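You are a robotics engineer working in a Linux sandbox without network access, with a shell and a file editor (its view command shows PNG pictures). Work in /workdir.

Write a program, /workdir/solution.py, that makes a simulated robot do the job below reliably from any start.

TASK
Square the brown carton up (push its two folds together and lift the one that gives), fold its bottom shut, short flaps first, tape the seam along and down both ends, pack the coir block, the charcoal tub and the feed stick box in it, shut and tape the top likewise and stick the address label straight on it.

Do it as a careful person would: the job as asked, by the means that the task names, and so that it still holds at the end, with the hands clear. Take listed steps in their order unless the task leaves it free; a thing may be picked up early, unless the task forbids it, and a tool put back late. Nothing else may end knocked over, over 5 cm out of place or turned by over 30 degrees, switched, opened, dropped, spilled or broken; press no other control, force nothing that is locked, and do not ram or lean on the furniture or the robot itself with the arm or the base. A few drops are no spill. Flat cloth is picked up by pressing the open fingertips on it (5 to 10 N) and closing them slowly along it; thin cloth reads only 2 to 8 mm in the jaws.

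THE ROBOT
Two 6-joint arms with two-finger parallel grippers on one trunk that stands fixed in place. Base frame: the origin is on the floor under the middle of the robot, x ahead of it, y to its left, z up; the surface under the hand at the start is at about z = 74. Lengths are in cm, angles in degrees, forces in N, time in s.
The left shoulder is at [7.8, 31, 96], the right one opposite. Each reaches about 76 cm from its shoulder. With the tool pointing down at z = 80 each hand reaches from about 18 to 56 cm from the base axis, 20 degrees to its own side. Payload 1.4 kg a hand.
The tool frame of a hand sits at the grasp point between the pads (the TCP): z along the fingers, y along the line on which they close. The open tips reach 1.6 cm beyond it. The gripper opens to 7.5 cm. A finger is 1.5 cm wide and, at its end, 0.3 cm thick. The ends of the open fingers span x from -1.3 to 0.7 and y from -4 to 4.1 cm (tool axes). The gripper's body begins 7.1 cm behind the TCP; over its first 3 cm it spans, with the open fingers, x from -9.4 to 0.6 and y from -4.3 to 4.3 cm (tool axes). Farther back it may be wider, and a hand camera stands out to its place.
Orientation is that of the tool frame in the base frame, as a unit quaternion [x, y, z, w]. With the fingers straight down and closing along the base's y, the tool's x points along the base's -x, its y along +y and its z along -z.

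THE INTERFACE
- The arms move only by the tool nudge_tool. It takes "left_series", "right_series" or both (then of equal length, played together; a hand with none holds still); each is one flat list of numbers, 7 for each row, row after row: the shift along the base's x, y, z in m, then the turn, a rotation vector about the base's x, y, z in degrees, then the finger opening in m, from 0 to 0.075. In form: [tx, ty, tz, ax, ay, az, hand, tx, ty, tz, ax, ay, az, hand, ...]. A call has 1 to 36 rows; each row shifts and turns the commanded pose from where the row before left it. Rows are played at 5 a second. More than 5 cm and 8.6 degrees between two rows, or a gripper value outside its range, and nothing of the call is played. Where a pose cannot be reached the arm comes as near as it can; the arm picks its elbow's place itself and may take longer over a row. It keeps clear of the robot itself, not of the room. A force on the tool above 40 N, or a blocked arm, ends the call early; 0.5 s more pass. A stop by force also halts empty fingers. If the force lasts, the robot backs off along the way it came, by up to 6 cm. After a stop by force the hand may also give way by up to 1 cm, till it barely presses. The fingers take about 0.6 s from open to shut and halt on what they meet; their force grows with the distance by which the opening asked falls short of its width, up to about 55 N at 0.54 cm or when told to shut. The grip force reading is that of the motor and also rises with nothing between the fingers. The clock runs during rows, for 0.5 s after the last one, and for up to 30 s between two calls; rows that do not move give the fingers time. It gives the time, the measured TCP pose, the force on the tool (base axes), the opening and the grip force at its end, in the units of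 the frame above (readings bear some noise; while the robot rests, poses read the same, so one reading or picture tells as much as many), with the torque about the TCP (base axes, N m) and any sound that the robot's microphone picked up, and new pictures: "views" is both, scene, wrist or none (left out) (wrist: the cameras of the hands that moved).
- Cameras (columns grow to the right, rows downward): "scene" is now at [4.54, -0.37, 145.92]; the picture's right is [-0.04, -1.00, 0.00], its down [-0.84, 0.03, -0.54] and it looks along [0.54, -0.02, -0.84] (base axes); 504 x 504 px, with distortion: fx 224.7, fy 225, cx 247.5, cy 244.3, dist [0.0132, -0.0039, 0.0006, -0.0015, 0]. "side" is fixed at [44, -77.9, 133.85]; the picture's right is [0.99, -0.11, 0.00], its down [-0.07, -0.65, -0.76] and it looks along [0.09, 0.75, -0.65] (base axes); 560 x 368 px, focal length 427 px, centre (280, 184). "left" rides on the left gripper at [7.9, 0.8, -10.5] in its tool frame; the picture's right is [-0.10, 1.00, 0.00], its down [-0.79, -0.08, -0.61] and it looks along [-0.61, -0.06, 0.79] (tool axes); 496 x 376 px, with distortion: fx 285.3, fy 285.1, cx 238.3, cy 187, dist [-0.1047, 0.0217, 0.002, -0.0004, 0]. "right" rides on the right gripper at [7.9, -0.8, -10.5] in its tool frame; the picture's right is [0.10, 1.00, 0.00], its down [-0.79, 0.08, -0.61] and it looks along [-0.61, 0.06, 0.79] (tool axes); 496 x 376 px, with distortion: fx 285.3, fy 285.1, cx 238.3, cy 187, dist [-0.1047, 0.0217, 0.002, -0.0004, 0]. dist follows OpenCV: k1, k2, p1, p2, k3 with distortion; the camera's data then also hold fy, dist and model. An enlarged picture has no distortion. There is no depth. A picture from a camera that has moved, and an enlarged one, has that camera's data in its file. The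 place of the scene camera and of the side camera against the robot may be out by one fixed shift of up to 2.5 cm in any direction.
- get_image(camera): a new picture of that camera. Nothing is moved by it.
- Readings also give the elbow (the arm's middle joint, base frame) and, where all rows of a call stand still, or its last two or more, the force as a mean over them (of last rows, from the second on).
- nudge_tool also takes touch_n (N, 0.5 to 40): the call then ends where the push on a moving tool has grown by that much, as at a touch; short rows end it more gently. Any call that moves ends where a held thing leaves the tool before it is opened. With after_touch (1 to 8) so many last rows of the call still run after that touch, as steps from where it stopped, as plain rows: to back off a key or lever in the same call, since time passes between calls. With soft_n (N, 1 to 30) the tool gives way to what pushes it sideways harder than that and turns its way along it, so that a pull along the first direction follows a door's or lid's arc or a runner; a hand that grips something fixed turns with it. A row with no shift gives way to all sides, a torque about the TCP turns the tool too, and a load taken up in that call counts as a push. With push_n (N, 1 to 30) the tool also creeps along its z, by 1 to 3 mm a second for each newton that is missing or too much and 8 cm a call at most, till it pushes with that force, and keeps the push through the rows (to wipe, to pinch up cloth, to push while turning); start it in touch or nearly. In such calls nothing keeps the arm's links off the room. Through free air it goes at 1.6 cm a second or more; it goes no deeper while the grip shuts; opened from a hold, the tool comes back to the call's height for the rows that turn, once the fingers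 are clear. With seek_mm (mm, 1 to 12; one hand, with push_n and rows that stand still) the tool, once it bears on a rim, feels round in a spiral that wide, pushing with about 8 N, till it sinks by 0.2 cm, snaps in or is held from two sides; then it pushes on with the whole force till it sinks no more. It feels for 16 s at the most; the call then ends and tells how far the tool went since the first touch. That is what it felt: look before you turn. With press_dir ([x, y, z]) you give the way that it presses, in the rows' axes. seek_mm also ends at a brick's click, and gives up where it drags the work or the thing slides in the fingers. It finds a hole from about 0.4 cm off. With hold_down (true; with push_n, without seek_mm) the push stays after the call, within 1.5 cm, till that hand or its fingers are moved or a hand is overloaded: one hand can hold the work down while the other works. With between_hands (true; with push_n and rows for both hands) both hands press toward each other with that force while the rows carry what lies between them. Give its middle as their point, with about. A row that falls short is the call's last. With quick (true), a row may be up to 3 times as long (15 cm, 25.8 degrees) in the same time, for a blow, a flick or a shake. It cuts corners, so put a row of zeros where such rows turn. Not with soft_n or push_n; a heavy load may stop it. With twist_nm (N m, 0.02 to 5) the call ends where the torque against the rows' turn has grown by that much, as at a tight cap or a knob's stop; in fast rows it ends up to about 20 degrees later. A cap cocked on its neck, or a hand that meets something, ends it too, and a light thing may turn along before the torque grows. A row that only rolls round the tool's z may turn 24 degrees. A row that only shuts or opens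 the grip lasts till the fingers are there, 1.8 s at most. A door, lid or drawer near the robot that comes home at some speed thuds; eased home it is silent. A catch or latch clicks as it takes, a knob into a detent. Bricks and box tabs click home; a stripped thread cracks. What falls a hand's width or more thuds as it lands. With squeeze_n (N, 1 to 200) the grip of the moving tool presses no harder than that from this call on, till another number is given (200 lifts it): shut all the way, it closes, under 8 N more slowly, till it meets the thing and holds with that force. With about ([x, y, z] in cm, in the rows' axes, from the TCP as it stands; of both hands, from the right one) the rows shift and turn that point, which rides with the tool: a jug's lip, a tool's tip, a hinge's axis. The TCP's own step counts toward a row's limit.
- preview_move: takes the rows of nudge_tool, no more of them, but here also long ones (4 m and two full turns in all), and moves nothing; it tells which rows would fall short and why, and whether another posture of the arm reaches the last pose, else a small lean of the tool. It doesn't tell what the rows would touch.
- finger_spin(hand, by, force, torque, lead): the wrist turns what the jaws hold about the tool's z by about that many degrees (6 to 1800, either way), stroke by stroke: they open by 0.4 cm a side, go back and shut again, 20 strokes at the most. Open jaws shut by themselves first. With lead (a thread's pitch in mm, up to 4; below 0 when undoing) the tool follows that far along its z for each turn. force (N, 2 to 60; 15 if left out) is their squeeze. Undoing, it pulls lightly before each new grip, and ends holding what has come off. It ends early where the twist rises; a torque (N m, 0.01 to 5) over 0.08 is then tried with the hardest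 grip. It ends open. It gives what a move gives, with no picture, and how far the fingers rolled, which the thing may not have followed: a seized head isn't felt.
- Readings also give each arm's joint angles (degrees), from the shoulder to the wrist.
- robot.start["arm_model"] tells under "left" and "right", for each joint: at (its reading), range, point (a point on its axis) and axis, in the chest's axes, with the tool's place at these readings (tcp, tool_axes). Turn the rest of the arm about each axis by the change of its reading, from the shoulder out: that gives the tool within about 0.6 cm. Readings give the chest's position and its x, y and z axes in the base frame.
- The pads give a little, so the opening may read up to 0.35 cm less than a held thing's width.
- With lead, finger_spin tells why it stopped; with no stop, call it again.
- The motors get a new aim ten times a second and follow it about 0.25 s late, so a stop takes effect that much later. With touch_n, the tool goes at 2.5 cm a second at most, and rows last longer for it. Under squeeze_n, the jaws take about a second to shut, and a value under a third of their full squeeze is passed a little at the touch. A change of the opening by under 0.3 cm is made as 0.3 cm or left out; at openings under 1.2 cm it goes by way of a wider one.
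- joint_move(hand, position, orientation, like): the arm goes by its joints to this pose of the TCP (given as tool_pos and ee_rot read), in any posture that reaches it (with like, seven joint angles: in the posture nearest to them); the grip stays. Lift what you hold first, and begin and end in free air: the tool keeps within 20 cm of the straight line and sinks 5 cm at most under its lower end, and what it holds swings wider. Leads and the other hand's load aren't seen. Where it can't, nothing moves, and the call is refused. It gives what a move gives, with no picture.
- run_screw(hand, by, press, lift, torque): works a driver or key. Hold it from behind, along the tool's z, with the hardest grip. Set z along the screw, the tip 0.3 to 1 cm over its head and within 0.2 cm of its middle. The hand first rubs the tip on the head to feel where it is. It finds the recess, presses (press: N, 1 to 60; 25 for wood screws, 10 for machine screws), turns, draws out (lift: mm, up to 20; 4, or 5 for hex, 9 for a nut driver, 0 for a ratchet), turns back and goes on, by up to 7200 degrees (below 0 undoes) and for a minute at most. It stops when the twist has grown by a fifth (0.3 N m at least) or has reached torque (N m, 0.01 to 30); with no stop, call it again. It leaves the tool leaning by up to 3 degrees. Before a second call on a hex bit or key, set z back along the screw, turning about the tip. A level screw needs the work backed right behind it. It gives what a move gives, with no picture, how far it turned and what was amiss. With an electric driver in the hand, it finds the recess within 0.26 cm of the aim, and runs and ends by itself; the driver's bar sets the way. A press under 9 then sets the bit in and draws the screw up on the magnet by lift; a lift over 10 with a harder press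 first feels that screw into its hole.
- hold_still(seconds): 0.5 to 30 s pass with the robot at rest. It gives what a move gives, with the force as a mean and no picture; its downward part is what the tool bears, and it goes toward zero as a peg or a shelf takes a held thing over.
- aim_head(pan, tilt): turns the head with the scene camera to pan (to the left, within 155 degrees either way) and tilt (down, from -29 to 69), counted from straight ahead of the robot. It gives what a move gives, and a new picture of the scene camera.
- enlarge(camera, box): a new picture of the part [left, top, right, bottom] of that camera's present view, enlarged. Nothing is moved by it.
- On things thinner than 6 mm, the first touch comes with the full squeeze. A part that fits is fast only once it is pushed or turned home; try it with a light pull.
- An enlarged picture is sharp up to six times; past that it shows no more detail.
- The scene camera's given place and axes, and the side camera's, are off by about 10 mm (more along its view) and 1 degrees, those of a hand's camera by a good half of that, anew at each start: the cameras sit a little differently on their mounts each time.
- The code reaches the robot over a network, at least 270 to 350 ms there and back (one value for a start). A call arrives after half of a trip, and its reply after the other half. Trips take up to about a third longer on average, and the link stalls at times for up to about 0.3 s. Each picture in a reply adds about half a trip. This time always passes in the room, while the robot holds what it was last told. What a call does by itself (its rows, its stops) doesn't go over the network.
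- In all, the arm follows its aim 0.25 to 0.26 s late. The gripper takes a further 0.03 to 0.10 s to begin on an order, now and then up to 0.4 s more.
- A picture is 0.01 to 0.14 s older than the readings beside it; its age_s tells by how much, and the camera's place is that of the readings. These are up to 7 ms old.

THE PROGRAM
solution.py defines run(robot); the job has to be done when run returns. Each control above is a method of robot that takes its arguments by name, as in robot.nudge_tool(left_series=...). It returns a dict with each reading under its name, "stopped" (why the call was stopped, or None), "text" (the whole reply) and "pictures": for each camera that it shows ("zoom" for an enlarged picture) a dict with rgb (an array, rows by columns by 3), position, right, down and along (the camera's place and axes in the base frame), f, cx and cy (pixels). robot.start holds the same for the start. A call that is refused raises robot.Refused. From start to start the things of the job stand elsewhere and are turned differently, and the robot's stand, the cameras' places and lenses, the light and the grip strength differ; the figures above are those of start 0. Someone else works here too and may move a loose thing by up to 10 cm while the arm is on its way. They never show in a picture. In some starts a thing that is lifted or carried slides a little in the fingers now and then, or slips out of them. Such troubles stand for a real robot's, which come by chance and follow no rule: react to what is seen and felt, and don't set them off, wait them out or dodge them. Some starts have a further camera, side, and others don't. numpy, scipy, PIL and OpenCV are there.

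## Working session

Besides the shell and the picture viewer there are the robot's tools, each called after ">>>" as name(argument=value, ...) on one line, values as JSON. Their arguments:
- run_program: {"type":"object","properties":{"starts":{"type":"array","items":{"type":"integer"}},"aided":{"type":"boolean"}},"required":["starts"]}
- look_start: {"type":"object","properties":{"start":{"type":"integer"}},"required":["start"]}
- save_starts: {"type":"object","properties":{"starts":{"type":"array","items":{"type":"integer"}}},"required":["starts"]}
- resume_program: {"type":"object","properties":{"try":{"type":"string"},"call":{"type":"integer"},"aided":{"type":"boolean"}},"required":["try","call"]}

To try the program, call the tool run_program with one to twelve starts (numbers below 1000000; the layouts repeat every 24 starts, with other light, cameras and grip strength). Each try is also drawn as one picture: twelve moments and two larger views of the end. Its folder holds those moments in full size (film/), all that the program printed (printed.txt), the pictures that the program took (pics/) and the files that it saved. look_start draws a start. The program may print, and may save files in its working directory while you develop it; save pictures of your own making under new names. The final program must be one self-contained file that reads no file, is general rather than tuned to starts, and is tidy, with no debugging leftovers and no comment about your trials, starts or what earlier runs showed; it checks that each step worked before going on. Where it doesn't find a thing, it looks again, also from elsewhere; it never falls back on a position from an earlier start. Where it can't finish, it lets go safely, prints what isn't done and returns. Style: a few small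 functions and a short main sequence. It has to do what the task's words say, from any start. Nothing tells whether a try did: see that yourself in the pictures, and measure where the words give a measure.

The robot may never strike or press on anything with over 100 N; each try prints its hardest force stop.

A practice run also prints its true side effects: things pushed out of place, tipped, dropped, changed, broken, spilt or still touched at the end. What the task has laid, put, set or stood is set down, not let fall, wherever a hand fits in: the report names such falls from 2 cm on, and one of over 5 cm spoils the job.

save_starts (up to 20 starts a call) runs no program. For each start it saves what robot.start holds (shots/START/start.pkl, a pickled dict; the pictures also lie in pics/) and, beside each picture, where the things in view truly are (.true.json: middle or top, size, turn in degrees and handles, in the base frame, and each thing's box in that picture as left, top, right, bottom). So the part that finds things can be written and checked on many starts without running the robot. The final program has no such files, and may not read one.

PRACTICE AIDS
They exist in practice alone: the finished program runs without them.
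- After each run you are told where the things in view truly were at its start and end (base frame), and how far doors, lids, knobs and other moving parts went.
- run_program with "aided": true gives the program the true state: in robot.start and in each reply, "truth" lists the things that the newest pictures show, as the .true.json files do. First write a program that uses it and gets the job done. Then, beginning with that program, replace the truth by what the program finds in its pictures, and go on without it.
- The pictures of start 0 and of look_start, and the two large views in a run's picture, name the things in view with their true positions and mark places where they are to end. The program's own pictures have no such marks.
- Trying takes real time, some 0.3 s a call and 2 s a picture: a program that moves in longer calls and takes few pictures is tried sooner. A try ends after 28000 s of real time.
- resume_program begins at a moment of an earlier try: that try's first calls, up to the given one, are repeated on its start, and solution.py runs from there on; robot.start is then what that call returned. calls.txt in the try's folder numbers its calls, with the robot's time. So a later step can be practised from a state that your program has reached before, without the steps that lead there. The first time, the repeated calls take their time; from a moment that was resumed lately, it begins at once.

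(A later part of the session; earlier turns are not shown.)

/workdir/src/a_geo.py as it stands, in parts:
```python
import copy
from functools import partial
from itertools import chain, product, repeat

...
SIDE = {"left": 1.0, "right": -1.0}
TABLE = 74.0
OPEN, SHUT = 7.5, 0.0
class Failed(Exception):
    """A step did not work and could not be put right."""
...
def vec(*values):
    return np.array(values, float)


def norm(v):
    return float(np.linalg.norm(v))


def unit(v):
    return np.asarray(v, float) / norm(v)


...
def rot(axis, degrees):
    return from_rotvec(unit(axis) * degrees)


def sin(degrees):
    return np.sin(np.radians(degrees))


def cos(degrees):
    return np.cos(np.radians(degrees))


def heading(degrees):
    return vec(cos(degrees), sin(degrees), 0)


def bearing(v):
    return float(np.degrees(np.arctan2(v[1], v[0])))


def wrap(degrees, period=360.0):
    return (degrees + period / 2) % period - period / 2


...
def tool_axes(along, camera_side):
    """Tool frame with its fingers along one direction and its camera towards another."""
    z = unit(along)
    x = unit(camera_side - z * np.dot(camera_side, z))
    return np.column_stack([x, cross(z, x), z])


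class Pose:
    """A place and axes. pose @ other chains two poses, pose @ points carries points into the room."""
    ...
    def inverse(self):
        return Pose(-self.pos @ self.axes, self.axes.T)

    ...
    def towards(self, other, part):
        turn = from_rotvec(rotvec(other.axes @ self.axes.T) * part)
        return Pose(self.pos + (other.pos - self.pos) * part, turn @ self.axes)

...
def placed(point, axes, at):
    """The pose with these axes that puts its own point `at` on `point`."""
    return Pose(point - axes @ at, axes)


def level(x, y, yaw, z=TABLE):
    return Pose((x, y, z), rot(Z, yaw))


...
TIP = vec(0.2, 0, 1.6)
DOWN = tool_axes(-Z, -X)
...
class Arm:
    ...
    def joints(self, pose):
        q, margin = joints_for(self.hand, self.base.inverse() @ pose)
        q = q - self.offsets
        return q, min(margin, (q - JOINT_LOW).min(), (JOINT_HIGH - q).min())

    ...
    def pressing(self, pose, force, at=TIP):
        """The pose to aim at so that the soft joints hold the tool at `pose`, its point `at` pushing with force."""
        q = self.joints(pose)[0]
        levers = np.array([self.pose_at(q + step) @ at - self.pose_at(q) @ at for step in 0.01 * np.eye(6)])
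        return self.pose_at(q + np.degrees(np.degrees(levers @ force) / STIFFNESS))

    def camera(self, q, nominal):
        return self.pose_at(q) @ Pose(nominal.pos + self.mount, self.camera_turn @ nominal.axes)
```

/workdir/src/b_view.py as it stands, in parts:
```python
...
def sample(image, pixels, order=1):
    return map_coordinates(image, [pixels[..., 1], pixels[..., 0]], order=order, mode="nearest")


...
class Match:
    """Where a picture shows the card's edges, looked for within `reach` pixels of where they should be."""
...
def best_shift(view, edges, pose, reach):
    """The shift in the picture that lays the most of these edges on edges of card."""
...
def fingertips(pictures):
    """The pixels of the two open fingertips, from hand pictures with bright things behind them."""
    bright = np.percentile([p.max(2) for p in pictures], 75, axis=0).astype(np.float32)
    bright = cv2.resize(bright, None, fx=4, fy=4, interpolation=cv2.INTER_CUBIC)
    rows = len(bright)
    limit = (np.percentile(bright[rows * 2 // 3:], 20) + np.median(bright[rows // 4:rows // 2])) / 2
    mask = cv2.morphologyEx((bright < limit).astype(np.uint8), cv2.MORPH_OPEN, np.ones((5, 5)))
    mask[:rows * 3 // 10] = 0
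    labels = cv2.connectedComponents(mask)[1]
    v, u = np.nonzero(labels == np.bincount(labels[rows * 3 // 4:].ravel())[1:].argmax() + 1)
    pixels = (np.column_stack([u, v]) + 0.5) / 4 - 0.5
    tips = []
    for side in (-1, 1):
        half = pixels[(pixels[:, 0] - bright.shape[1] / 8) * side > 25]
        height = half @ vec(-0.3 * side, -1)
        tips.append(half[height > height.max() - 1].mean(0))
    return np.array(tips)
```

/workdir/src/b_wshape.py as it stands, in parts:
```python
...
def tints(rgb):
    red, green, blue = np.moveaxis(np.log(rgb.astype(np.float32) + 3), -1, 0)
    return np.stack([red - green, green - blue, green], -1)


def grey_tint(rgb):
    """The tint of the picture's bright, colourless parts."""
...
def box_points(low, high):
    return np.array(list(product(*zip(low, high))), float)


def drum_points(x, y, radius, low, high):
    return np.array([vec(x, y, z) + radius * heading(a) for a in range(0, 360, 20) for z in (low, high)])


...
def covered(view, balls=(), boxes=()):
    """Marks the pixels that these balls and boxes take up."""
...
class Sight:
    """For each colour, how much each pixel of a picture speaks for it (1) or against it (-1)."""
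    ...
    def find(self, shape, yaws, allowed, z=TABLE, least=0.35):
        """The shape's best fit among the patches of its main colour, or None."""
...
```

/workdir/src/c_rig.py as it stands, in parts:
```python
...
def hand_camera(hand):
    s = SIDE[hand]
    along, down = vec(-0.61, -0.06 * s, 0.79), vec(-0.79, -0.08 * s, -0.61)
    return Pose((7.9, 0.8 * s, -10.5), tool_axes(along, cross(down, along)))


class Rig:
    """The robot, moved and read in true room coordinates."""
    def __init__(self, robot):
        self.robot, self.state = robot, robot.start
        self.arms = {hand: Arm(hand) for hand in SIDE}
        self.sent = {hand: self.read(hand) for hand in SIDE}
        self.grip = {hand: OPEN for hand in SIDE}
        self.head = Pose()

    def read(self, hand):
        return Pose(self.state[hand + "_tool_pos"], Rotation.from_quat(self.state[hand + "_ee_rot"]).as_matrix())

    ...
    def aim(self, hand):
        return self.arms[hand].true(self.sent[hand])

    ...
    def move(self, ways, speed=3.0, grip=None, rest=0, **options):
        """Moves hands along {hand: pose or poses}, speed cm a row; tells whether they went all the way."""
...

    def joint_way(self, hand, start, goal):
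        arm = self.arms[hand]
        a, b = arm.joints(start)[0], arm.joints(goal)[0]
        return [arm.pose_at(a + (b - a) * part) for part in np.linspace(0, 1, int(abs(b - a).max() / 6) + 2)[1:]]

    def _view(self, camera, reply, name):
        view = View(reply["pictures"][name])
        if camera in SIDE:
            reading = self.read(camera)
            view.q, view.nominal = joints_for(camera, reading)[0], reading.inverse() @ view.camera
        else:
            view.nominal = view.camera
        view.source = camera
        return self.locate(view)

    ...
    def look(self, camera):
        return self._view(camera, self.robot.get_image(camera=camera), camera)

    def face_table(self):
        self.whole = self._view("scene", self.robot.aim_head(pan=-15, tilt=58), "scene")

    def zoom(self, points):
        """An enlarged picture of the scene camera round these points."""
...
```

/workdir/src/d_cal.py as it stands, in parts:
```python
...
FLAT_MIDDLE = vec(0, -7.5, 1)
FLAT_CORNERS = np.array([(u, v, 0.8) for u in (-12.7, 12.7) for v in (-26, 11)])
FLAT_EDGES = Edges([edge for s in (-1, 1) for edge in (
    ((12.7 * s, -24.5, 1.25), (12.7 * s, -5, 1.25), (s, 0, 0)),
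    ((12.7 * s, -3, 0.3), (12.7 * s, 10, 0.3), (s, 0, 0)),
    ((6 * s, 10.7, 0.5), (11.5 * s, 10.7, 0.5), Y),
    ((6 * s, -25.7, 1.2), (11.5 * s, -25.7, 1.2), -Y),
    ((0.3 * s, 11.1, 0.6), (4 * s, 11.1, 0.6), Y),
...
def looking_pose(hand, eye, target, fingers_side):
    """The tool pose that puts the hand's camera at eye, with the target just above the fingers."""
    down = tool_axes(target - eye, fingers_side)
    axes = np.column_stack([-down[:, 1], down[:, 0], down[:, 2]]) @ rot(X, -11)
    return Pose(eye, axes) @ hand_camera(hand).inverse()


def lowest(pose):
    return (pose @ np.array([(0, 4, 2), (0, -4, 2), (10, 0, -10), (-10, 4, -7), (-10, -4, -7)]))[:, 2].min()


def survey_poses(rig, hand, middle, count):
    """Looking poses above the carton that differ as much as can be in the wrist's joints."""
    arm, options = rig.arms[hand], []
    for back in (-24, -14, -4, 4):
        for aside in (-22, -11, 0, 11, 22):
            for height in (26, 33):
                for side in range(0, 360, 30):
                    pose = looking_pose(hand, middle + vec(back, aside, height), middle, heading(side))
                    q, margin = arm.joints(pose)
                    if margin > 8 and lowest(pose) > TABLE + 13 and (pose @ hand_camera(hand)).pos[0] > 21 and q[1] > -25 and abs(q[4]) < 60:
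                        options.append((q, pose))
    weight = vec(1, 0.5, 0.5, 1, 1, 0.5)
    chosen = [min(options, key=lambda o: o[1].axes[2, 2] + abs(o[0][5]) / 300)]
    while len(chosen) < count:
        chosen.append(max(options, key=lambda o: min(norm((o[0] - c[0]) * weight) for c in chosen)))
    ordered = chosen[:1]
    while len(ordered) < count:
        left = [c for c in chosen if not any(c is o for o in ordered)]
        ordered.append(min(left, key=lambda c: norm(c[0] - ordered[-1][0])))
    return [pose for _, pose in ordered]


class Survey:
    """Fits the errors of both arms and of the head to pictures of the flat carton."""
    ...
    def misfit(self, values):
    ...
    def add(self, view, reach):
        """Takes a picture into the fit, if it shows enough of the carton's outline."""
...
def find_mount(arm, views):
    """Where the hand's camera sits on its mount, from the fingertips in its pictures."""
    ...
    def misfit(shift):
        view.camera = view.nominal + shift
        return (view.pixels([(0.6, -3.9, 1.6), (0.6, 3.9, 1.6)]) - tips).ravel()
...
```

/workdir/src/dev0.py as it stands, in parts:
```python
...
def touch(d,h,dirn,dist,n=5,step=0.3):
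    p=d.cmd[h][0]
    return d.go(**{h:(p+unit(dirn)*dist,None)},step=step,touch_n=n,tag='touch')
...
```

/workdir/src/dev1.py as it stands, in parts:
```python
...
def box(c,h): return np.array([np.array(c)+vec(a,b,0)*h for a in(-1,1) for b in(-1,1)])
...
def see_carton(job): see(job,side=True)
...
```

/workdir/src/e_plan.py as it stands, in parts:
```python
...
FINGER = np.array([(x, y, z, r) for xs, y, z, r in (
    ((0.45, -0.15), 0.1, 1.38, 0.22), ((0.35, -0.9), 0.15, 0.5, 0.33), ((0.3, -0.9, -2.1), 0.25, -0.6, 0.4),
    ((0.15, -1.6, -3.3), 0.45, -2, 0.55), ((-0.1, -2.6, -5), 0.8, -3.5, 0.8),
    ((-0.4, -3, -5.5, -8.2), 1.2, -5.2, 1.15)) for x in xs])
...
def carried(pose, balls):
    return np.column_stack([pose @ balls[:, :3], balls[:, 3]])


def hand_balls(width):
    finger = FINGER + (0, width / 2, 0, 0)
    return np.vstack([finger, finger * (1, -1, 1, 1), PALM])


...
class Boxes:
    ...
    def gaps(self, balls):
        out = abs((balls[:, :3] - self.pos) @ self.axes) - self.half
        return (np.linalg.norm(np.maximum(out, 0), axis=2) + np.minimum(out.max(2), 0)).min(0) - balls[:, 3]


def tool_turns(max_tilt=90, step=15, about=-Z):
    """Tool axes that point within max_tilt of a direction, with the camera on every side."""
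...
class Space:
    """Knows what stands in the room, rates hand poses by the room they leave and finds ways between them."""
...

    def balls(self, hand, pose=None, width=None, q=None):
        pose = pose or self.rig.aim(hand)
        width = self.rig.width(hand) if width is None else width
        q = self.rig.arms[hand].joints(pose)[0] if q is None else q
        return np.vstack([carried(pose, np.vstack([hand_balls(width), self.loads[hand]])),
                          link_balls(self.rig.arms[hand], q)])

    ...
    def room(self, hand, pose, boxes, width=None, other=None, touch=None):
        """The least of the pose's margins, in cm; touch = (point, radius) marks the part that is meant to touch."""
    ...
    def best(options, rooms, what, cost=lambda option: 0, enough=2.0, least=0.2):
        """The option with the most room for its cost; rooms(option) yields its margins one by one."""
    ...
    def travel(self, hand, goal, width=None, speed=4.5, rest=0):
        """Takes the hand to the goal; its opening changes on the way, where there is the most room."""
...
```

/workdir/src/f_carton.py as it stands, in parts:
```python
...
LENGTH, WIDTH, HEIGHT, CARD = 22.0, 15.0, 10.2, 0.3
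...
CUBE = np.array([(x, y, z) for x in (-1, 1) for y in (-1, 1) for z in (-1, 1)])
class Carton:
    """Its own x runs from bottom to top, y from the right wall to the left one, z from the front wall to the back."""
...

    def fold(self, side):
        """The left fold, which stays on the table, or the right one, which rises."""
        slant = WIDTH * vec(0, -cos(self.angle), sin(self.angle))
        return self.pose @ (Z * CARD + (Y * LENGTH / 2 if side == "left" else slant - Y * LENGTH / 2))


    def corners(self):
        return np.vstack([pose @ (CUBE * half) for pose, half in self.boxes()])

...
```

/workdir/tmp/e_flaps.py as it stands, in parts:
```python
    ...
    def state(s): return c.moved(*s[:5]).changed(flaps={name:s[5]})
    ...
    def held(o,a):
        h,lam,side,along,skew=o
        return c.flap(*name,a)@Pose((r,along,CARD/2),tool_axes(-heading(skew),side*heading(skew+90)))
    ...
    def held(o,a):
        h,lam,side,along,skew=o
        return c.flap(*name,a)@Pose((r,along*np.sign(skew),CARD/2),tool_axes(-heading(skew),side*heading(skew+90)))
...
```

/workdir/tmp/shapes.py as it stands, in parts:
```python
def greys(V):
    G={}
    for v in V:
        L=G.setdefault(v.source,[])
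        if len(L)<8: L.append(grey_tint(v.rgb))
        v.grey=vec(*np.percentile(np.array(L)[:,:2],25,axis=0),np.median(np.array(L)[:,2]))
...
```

```bash
cd /workdir; mkdir -p old; cp -r src old/src_071; git init -q 2>/dev/null; cat > .gitignore <<'E'
runs
shots
pics
start0
*.png
*.pkl
E
git add -A >/dev/null 2>&1; git -c user.name=x -c user.email=x@x commit -qm wip; mv src/cam.py src/dev0.py src/kin.py src/rec.py old/
python - <<'E'
p='src/a_geo.py'; s=open(p).read()
s=s.replace("import copy\nfrom functools import partial\n","import copy\nfrom collections import namedtuple\n")
open(p,'w').write(s)

p='src/b_view.py'; s=open(p).read()
s=s.replace('''    v, u = np.nonzero(labels == np.bincount(labels[rows * 3 // 4:].ravel())[1:].argmax() + 1)
''','''    v, u = np.nonzero(labels == np.bincount(labels[rows * 3 // 4:].ravel(), minlength=2)[1:].argmax() + 1)
''').replace('''        height = half @ vec(-0.3 * side, -1)
        tips.append(half[height > height.max() - 1].mean(0))
''','''        height = half @ vec(-0.3 * side, -1)
        tips.append(half[height > height.max() - 1].mean(0) if len(half) else (0, 0))
''')
open(p,'w').write(s)

p='src/c_rig.py'; s=open(p).read()
s=s.replace('''        self.head = Pose()
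''','''        self.head, self.whole = Pose(), None
        self.greys = {camera: [] for camera in ("scene", *SIDE)}
''')
a=s.index('    def joint_way'); b=s.index('    def _view')
s=s[:a]+'''    def touch(self, hand, direction, distance):
        """Feels ahead for a surface; gives the hand's pose on it."""
        if self.move({hand: self.aim(hand) + direction * distance}, speed=0.3, touch_n=7):
            raise Failed("the %s hand felt nothing where it should have" % hand)
        return self.pose(hand)

    def heard(self, sound):
        return any("heard" in line and sound in line for line in self.state["text"].splitlines())

'''+s[b:]
s=s.replace('''        view.source = camera
''','''        greys = self.greys[camera] = (self.greys[camera] + [grey_tint(view.rgb)])[:8]
        view.source, view.grey = camera, vec(*np.percentile(greys, 25, axis=0)[:2], np.median(greys, 0)[2])
''')
open(p,'w').write(s)

p='src/d_cal.py'; s=open(p).read()
a=s.index('def lowest'); b=s.index('    weight = vec(1, 0.5')
s=s[:a]+'''def looking_poses(space, hand, middle, count):
    """Poses for looking at a point on the table that differ as much as can be in the wrist's joints."""
    arm, boxes, other, options = space.rig.arms[hand], space.boxes(), space.other(hand), []
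    for back, aside, height, side in product((-24, -14, -4, 4), range(-22, 23, 11), (26, 33), range(0, 360, 30)):
        pose = looking_pose(hand, middle + vec(back, aside, height), middle, heading(side))
        q, margin = arm.joints(pose)
        if (margin > 8 and q[1] > -15 and q[2] < 135 and abs(q[4]) < 60 and (pose @ hand_camera(hand)).pos[0] > 21
                and space.room(hand, pose, boxes, OPEN, other) > 1.5 and boxes.gaps(space.balls(hand, pose)).min() > 7):
            options.append((q, pose))
    if not options:
        return []
'''+s[b:]
s=s.replace("while len(chosen) < count:","while len(chosen) < min(count, len(options)):").replace("while len(ordered) < count:","while len(ordered) < len(chosen):")
s=s.replace("FLAT_CORNERS = np.array([(u, v, 0.8) for u in (-12.7, 12.7) for v in (-26, 11)])\n","")
open(p,'w').write(s)

p='src/f_carton.py'; s=open(p).read()
a=s.index('    def fold('); b=s.index('    def corners')
s=s[:a]+'''    def balls(self):
        grid = np.array(list(product(np.linspace(-1, 1, 3), np.linspace(-1, 1, 7), [0])))
        return np.vstack([carried(pose, np.column_stack([grid * half, grid[:, 2] + 0.3])) for pose, half in self.boxes()])

'''+s[b:]
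open(p,'w').write(s.rstrip()+'\n')
E
cat > src/g_a_things.py <<'E'


# ---------------------------------------------------------------- the other things

COIR, FEED, TUB, GUN, LABEL = "coir block", "feed stick box", "charcoal tub", "tape gun", "address label"
SIZES = {COIR: vec(10, 5.2, 3.6), FEED: vec(8.5, 4.8, 3), TUB: vec(5.2, 5.2, 5.6)}
ROLL, ROLLER = vec(3.75, 0.95, 2.9), vec(14.2, -5.1, 3)
LABEL_HALF = vec(5.7, 3.8, 0)

# How a thing looks, how it may be turned, the height of its frame, and the boxes that it takes up.
Kind = namedtuple("Kind", "shape yaws z boxes")


def good_kind(name, shape, yaws=range(0, 180, 30)):
    return Kind(shape, yaws, TABLE, [(Pose(Z * SIZES[name][2] / 2), SIZES[name] / 2)])


KINDS = {
    COIR: good_kind(COIR, [(box_points((low, -2.6, 0), (high, 2.6, 3.6)), colour)
                           for low, high, colour in ((-5, -2.7, "rust"), (2.7, 5, "rust"), (-2.7, 2.7, "plain"))]),
    FEED: good_kind(FEED, [(box_points((-4.25, -2.4, 0), (4.25, 2.4, 3)), "yellow")]),
    TUB: good_kind(TUB, [(drum_points(0, 0, 2.6, 0, 5.6), "dark")], [0]),
    GUN: Kind([(drum_points(*ROLL[:2], 5.4, 0.4, 5.4), "rust"), (drum_points(*ROLL[:2], 3.8, 5.4, 5.6), "green"),
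               (box_points((-15.3, -2.8, 1.4), (-2.2, -0.6, 4.6)), "green")], range(-30, 91, 30), TABLE,
              [(Pose(ROLL, rot(Z, angle)), vec(5, 2.1, 2.9)) for angle in (0, 45, 90, 135)]
              + [(Pose((-8.75, -1.7, 3)), vec(6.55, 1.1, 1.6)), (Pose((13.5, -4.3, 2.9)), vec(2, 2, 2.9))]),
    LABEL: Kind([(box_points((-3.3, -6, -7.5), (8.5, 6, 0)), "dark"), (box_points(-LABEL_HALF, LABEL_HALF), "plain")],
                range(-45, 46, 30), TABLE + 7.5, [(Pose((2.6, 0, -3.75)), vec(5.9, 6, 3.75))])}
FLAT = Kind([(box_points((-12.7, -26, 0), (12.7, 11, 0.8)), "card")], range(-60, 61, 20), TABLE, [])
E
cat > src/g_job.py <<'E'


# ---------------------------------------------------------------- the job's state

PARK = {"left": Pose((24, 42, 99), DOWN), "right": Pose((20, -57, 100), rot(Z, -45) @ DOWN)}


def other_hand(hand):
    return "left" if hand == "right" else "right"


def touching(point, axes, normal, width=SHUT):
    """The pose with these axes whose fingertips just touch the plane through a point."""
    pose = placed(point, axes, TIP)
    balls = carried(pose, hand_balls(width)[:2 * len(FINGER)])
    return pose - normal * ((balls[:, :3] - point) @ normal - balls[:, 3]).min()


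def drawn_back(pose, distance):
    return pose @ Pose(-Z * distance)


class Job:
    """The robot and what it knows of the things."""

    def __init__(self, robot):
        self.rig = Rig(robot)
        self.space = Space(self.rig)
        self.places, self.held, self.edge = {}, {}, 19.0

    def expect(self, carton):
        self.carton = carton
        self.space.things["carton"] = carton.boxes()

    def put(self, name, pose):
        self.places[name] = pose
        self.space.things[name] = [(pose @ box, half) for box, half in KINDS[name].boxes]

    def hold(self, hand, name, grip, balls):
        """Notes that a hand has taken a thing; grip is the tool's pose in the thing's frame."""
        self.space.things.pop(name, None)
        self.held[hand] = name, grip
        self.space.loads[hand] = carried(grip.inverse(), balls)

    def release(self, hand):
        self.held.pop(hand, None)
        self.space.loads[hand] = np.zeros((0, 4))

    def around(self, carton, without=(), more=()):
        """The obstacles, with the carton as given."""
        return self.space.boxes(["carton"], carton.boxes(without) + list(more))

    def park(self, *hands):
        for hand in hands or SIDE:
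            if self.rig.aim(hand).gap(PARK[hand])[0] > 3:
                self.space.travel(hand, PARK[hand])

    def press(self, hand, pose, force, at=TIP):
        return self.rig.arms[hand].pressing(pose, force, at)

    def hidden(self, view, point, carton=True):
        """Marks where the arms or the carton may stand between the camera and a point."""
        nearer = lambda at: norm(at - view.camera.pos) < norm(point - view.camera.pos) + 1
        balls = np.vstack([self.space.balls(hand, self.rig.pose(hand), load=False) for hand in SIDE])
        boxes = self.space.things.get("carton", []) if carton else []
        return covered(view, [ball for ball in balls if nearer(ball[:3])], [box for box in boxes if nearer(box[0].pos)])
E
python - <<'E'
p='/workdir/src/e_plan.py'; s=open(p).read()
s=s.replace('''    def balls(self, hand, pose=None, width=None, q=None):''','''    def balls(self, hand, pose=None, width=None, q=None, load=True):''')
s=s.replace("np.vstack([hand_balls(width), self.loads[hand]])","np.vstack([hand_balls(width), self.loads[hand][:None if load else 0]])")
open(p,'w').write(s)
E
cat > src/g_look.py <<'E'


# ---------------------------------------------------------------- looking round

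def around_point(point, radius):
    return point + CUBE * (radius, radius, 3)


def views_of(job, middle, radius):
    """Pictures of a part of the table: from the head, again with the arms parked, then from the hands."""
    yield job.rig.zoom(around_point(middle, radius))
    job.park()
    yield job.rig.zoom(around_point(middle, radius + 10))
    for hand in SIDE:
        for pose in looking_poses(job.space, hand, middle, 2):
            job.space.travel(hand, pose, rest=1)
            yield job.rig.look(hand)
        job.park(hand)


def spot(job, view, kind, middle, radius, least=0.35):
    """The pose of a thing that a picture shows on the table within the radius, or None."""
    allowed = lambda at: norm((at - middle)[:2]) < radius and job.edge - 2 < at[0] < job.edge + 46
    return Sight(view, job.hidden(view, middle, kind is not FLAT)).find(kind.shape, kind.yaws, allowed, kind.z, least)


def search(job, kind, middle, radius, what):
    for view in views_of(job, middle, radius):
        pose = spot(job, view, kind, middle, radius)
        if pose:
            return pose
    raise Failed("the %s is not to be seen" % what)


def locate(job, name, middle=None, radius=14):
    """Looks for a thing round where it was, and then more closely where it is found."""
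    pose = search(job, KINDS[name], job.places[name].pos if middle is None else middle, radius, name)
    if radius > 20:
        pose = search(job, KINDS[name], pose.pos, 18 if name == GUN else 12, name)
    job.put(name, pose)


def confirm(job, hand, name):
    """Checks from the approaching hand that a thing still lies there, and gives the small shift that it sees."""
    before = job.places[name]
    pose = spot(job, job.rig.look(hand), KINDS[name], before.pos, 14, 0.25)
    if pose is None:
        job.park(hand)
        locate(job, name, radius=25)
        raise Failed("the %s was not under the hand" % name)
    turn = wrap(bearing(pose.axes[:, 0]) - bearing(before.axes[:, 0]), 180) * (name != TUB)
    job.put(name, Pose(pose.pos, rot(Z, turn) @ before.axes))
    if norm(pose.pos - before.pos) > 2.5 or abs(turn) > 12:
        raise Failed("the %s has been moved" % name)
    return job.places[name] @ before.inverse()


def table_edge(sight, flat):
    """Where the table begins, as far as the robot's stand lets it be seen."""
    xs = np.arange(19.5, flat.pos[0], 0.25)
    pixels = sight.view.pixels([[(x, y, TABLE) for y in range(-55, 10)] for x in xs])
    table = (sample(sight.evidence["plain"], pixels) > 0).mean(1) > 0.2
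    return xs[np.argmax(np.convolve(table, np.ones(8), "valid"))]


def poster_box(sight, edge):
    """The poster as a wall, from the step in brightness at its foot."""
    bright, line = tints(sight.view.rgb)[..., 2], np.outer(np.linspace(-19, 19, 40), Y)

    def step(pose):
        before, behind = (sight.view.pixels(pose @ (line + X * depth)) for depth in (-0.7, 0.9))
        plain = np.minimum(*(sample(sight.evidence["plain"], pixels) for pixels in (before, behind))) > 0
        return ((sample(bright, behind) - sample(bright, before)).clip(-0.15, 0.15) * plain).mean()
    foot = max((level(*place) for place in product(np.arange(edge + 36, edge + 58, 0.7), (-25, -15, -5), range(-30, 31, 2))),
               key=step)
    return foot @ Pose(axes=rot(Y, 15)) @ Pose((10, 0, 12)), vec(10, 30, 18)


def look_round(job):
    """Finds the flat carton, the table's edge, the poster and all the things."""
    flat = search(job, FLAT, vec(42, -22, TABLE), 28, "carton")
    job.expect(Carton(flat))
    view = job.rig.zoom(around_point(vec(52, -18, TABLE), 42))
    sight = Sight(view, job.hidden(view, flat.pos, False))
    job.edge = table_edge(sight, flat)
    job.space.things["poster"] = [poster_box(sight, job.edge)]
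    for name in KINDS:
        middle = vec(job.edge + 20, flat.pos[1] + (-35 if name == GUN else 24), TABLE)
        pose = spot(job, view, KINDS[name], middle, 30)
        job.put(name, pose) if pose else locate(job, name, middle, 30)


def calibrate(job):
    """Both hands and the head look at the flat carton, which tells how far their readings are off."""
    rig, space = job.rig, job.space
    survey = Survey(rig, job.carton.pose)
    look_from_head = lambda: rig.zoom(survey.carton @ (FLAT_MIDDLE + CUBE * (16, 23, 1)))
    survey.add(look_from_head(), 45)
    for hand in ("right", "left"):
        views = []
        for pose in looking_poses(space, hand, survey.carton @ FLAT_MIDDLE, 7):
            space.travel(hand, pose, rest=2)
            views.append(rig.look(hand))
            find_mount(rig.arms[hand], views)
            survey.add(rig.locate(views[-1]), 66 if len(views) < 3 else 36)
        job.park(hand)
    flat, count = fit_flat(look_from_head(), survey.carton)
    if count < 70 or flat.gap(survey.carton)[0] > 0.3 or len(survey.matches) < 10:
        raise Failed("the carton did not lie still, or was hard to see")


def get_to_know(job):
    job.rig.move(PARK, speed=4)
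    job.rig.face_table()
    look_round(job)
    calibrate(job)
    look_round(job)
    job.homes = dict(job.places)
E
cat >> src/d_cal.py <<'E'


def fit_flat(view, pose):
    """The flat carton's pose by its edges in one picture, and how many points bear it out."""
    change, at = np.zeros(3), lambda change: pose @ level(*change, 0)
    shift = best_shift(view, FLAT_EDGES, pose, 27)
    for window in (18, 10, 5, 4):
        match = Match(view, FLAT_EDGES, at(change), window, shift)
        change = least_squares(lambda x: np.r_[match.misfit(at(x)), x], change, loss="cauchy", f_scale=window / 5).x
        shift = (0, 0)
    return at(change), (abs(match.misfit(at(change))) < 2).sum()
E
cat > src/h_square.py <<'E'


# ---------------------------------------------------------------- squaring the carton up
# Each of the four poses below is given in the flat carton's frame, for a choice of lean and the walls' angle.

def on_strip(lean, angle=0, outward=0, height=0.4):
    """The left fingertips on the strip of the lower flap that the upper one leaves bare."""
    return placed(vec(-12 - outward, 0, height), tool_axes(vec(sin(lean[0]), -lean[1], -cos(lean[0])), Y), TIP)


def at_fold(lean, angle, gap=0):
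    """The right fingertips beside the fold that gives."""
    point = vec(-3, -11.2 - WIDTH * cos(angle) - gap, max(0.15, WIDTH * sin(angle) - 0.3 - angle / 70))
    return placed(point, rot(Y, -lean) @ tool_axes(vec(0, sin(8), -cos(8)), -X), TIP)


def slid(angle):
    """The carton is moved to the right while it is bent, to leave room on its left."""
    return Y * np.interp(angle, (32, 95), (0, -8))


def at_foot(lean, angle, gap=0):
    """The left fingertips against the fold that stays on the table."""
    point = vec(-1, 11.1 + (CARD - 0.9 * cos(angle)) / sin(angle) + gap, 1.3) + slid(angle)
    along = X * lean + rot(X, -np.interp(angle, (40, 90, 110), (20, 40, 50))) @ -Z
    return placed(point, tool_axes(along, -X), TIP)


def over_fold(lean, angle, gap=0):
    """The right fingers, a little open, astride the raised fold."""
    axes = rot(Y, -lean) @ tool_axes(vec(0, sin(40), -cos(40)), -X)
    reach = np.interp(angle, (35, 50, 70, 90, 110), (4, 3.3, 2.5, 2, 1.5))
    height = 0.7 + WIDTH * (1 if 90 < angle < 109 else sin(angle))
    return placed(vec(-1, reach - gap - 11 - WIDTH * cos(angle), height) + slid(angle), axes, TIP + Y * 1.5)


SQUARING = {on_strip: ("left", list(product((36, 32, 42), (0.15, 0.4))), (2, 45, 85), SHUT),
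            at_fold: ("right", (0, 15, -15, 30), (2, 45, 85), SHUT),
            at_foot: ("left", (0.3, 0, 0.6), (32, 70, 90, 108), SHUT),
            over_fold: ("right", (0, 15, -15, 30), (32, 70, 108, 135), 3)}


def bent(flat, angle):
    return Carton(flat @ Pose(slid(angle)), angle)


def squaring_rooms(job, flat, part, lean):
    hand, _, angles, width = SQUARING[part]
    for angle in angles:
        pose, carton = flat @ part(lean, angle), bent(flat, angle) if part in (at_foot, over_fold) else Carton(flat, angle)
        boxes = job.space.boxes(["carton"]) if part is over_fold else job.around(carton)
        yield job.space.room(hand, pose, boxes, width, touch=(pose @ TIP, 6)) + (0.7 if part is at_foot else 0)


def squaring_lean(job, part):
    leans = SQUARING[part][1]
    return job.space.best(leans, lambda lean: squaring_rooms(job, job.carton.pose, part, lean),
                          "square the carton", lambda lean: leans.index(lean) / 4, 1.5, -0.3)


def squaring_place(job):
    """Where the flat carton is best opened: on the table, within both hands' reach and clear of the other things."""
    flat, things = job.carton.pose, job.space.boxes(["carton", "table"])
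    gap = lambda carton: things.gaps(carton.balls()).min()
    places = [flat] + [level(x, flat.pos[1] + aside, yaw) for x, aside, yaw in product(
        np.arange(max(43, job.edge + 15), 55, 2), range(-10, 11, 2), range(-24, 13, 6))]

    def rooms(place):
        yield 2 * ((place @ vec(-14.3, 0, 0))[0] - job.edge)
        yield gap(Carton(place)) + (2 if place is flat else -0.5)
        yield min(gap(Carton(flat.towards(place, part))) for part in (0.3, 0.6)) + 1.5 - min(1, gap(job.carton))
        yield min(gap(bent(place @ Pose(Y * 2.5), 135)), gap(bent(place, 70)))
        for part, (_, leans, _, _) in SQUARING.items():
            yield max(min(squaring_rooms(job, place, part, lean)) for lean in leans[:4])
    cost = lambda place: 0 if place is flat else 0.6 + flat.gap(place)[0] / 30 + flat.gap(place)[1] / 80
    return job.space.best(places, rooms, "open the carton", cost, 1.6, -0.3)


def see_flat(job):
    flat = search(job, FLAT, job.carton.pose @ FLAT_MIDDLE, 24, "carton")
    job.expect(Carton(flat))


def slide_flat(job, goal):
    """A fingertip of each hand presses on the flat carton and slides it over the table."""
    rig, space = job.rig, job.space
    path = [job.carton.pose.towards(goal, part) for part in np.linspace(0, 1, 4)]
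    spots, ways = {"left": vec(-1, 6.5, 1), "right": vec(-1, -11, 1.1)}, {}
    for hand, spot in spots.items():
        keys = [(flat, space.boxes(["carton"], [(flat @ Pose((0, -2 - 10 * SIDE[hand], 20)), vec(30, 10, 20))]))
                for flat in path]
        rooms = lambda axes: (space.room(hand, touching(flat @ spot, axes, Z), boxes, SHUT, touch=(flat @ spot, 4))
                              for flat, boxes in keys)
        axes = space.best(tool_turns(36, 12), rooms, "slide the carton", lambda axes: 8 + 8 * axes[2, 2])
        ways[hand] = [touching(flat @ spot, axes, Z) for flat in path]
        space.travel(hand, ways[hand][0] + Z * 2, width=SHUT)
    confirm_flat(job, "left")
    for hand, way in ways.items():
        ways[hand] = [pose + Z * lower for lower in [(rig.touch(hand, -Z, 3.5).pos - way[0].pos)[2]] for pose in way]
    pressed = lambda poses, pull: {hand: [job.press(hand, pose, pull * unit(way[-1].pos - way[0].pos) - Z * 7)
                                          for pose in way[poses]] for hand, way in ways.items()}
    rig.move(pressed(np.s_[:1], 0), speed=0.5, rest=1)
    rig.move(pressed(np.s_[:], 3), speed=0.8, rest=1)
    rig.move({hand: [rig.pose(hand), rig.pose(hand) + Z * 4] for hand in SIDE}, speed=1)
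    job.expect(Carton(goal))
    job.park()
    see_flat(job)


def confirm_flat(job, hand):
    """The flat carton as the approaching hand sees it."""
    flat, count = fit_flat(job.rig.look(hand), job.carton.pose)
    if count < 15 or flat.gap(job.carton.pose)[0] > 2.5:
        raise Failed("the carton was not under the hand")
    return flat


def ease_open(job):
    """The left hand holds the lower wall down while the right one pushes its fold in and lifts it."""
    rig, space = job.rig, job.space
    left_lean, right_lean = squaring_lean(job, on_strip), squaring_lean(job, at_fold)
    frames = {}
    for hand, beside in (("right", at_fold(right_lean, 0, 1.5)), ("left", on_strip(left_lean, 0, 2, 0.1))):
        space.travel(hand, job.carton.pose @ beside + Z * 2.5, width=SHUT, rest=1)
        flat = confirm_flat(job, hand)
        rig.move({hand: flat @ beside + Z * 1.2}, speed=1)
        frames[hand] = flat + Z * (rig.touch(hand, -Z, 2.7).pos - (flat @ beside).pos)[2]
    left = lambda outward, height: frames["left"] @ on_strip(left_lean, 0, outward, height)
    right = lambda angle, gap=0: frames["right"] @ at_fold(right_lean, angle, gap)
    hold = lambda force: job.press("left", left(0, 0.4), flat.axes @ vec(0, -force, -16))
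    push = lambda angle: job.press("right", right(angle), flat.axes @ vec(0, np.interp(angle, (20, 60), (7, 3)), 2 * (angle > 3)))
    rig.move({"left": [left(2, 0.75), left(0, 0.75), left(0, 0.3), hold(0)]}, speed=0.4, rest=2)
    rig.move({"right": [right(0, 1), push(0)], "left": [hold(0), hold(3)]}, speed=0.5, rest=1)
    for angles in (np.linspace(4, 30, 7), np.linspace(34, 85, 12)):
        rig.move({"right": [push(angle) for angle in angles]}, speed=0.6, rest=1)
    rig.move({"right": [right(70), right(55), right(36), right(36, 2.5) + Z * 3], "left": [hold(2)] + [hold(0)] * 3}, speed=1)
    rig.move({"left": [left(0, 0.6), left(1.5, 2), left(5, 5)]}, speed=1)
    job.expect(Carton(flat, 32))


def bend_square(job):
    """Pushes the two folds together and on past square, so that the walls spring back to it."""
    rig, space, start = job.rig, job.space, job.carton.angle
    flat = job.carton.pose @ Pose(-slid(start))
    left_lean, right_lean = squaring_lean(job, at_foot), squaring_lean(job, over_fold)
    left = lambda angle, force, gap=0: job.press("left", flat @ at_foot(left_lean, angle, gap), flat.axes @ Y * -force)
    right = lambda angle, force, gap=0: job.press("right", flat @ over_fold(right_lean, angle, gap), flat.axes @ Y * force)
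    space.travel("left", left(start, 0, 1) + Z * 5, width=SHUT)
    space.travel("right", right(start, 0, 6) + Z * 2, width=3)
    confirm_carton(job)
    rig.move({"left": [left(start, 0, 1), left(start, 0, 0.5)],
              "right": [right(start, 0, 5) + Z * 0.6, right(start, 0, 1) + Z * 0.3]}, speed=1.2)
    angles = np.linspace(start, 108, 16)
    rig.move({"left": [left(angle, 2) for angle in angles], "right": [right(angle, 2) for angle in angles]}, speed=0.8, rest=1)
    rig.move({"right": [right(111, 1), right(116, 0), right(116, 0), right(116, 0)],
              "left": [left(110, 0), left(110, 0, 1.5) + Z, left(110, 0, 4) + Z * 4.5, left(110, 0, 13) + Z * 16]}, speed=1)
    rig.move({"right": [right(angle, 0) for angle in np.linspace(116, 142, 6)]}, speed=0.8, rest=8)
    rig.move({"right": [right(angle, 0) for angle in np.linspace(142, 95, 8)] + [right(95, 0, 3) + Z * 4]}, speed=1.2)
    job.expect(Carton(flat @ Pose(slid(95) + Y * 2.4), 86))


def square_up(job):
    if job.carton.angle < 12:
        for attempt in range(3):
            place = squaring_place(job)
            if place.gap(job.carton.pose)[0] < 1.5 and place.gap(job.carton.pose)[1] < 7:
                break
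            slide_flat(job, place)
        ease_open(job)
        see_carton(job)
    if 12 <= job.carton.angle < 80:
        bend_square(job)
        see_carton(job)
    if job.carton.angle < 80:
        raise Failed("the carton did not stay square")
E
```

```text
bash: git: command not found
```

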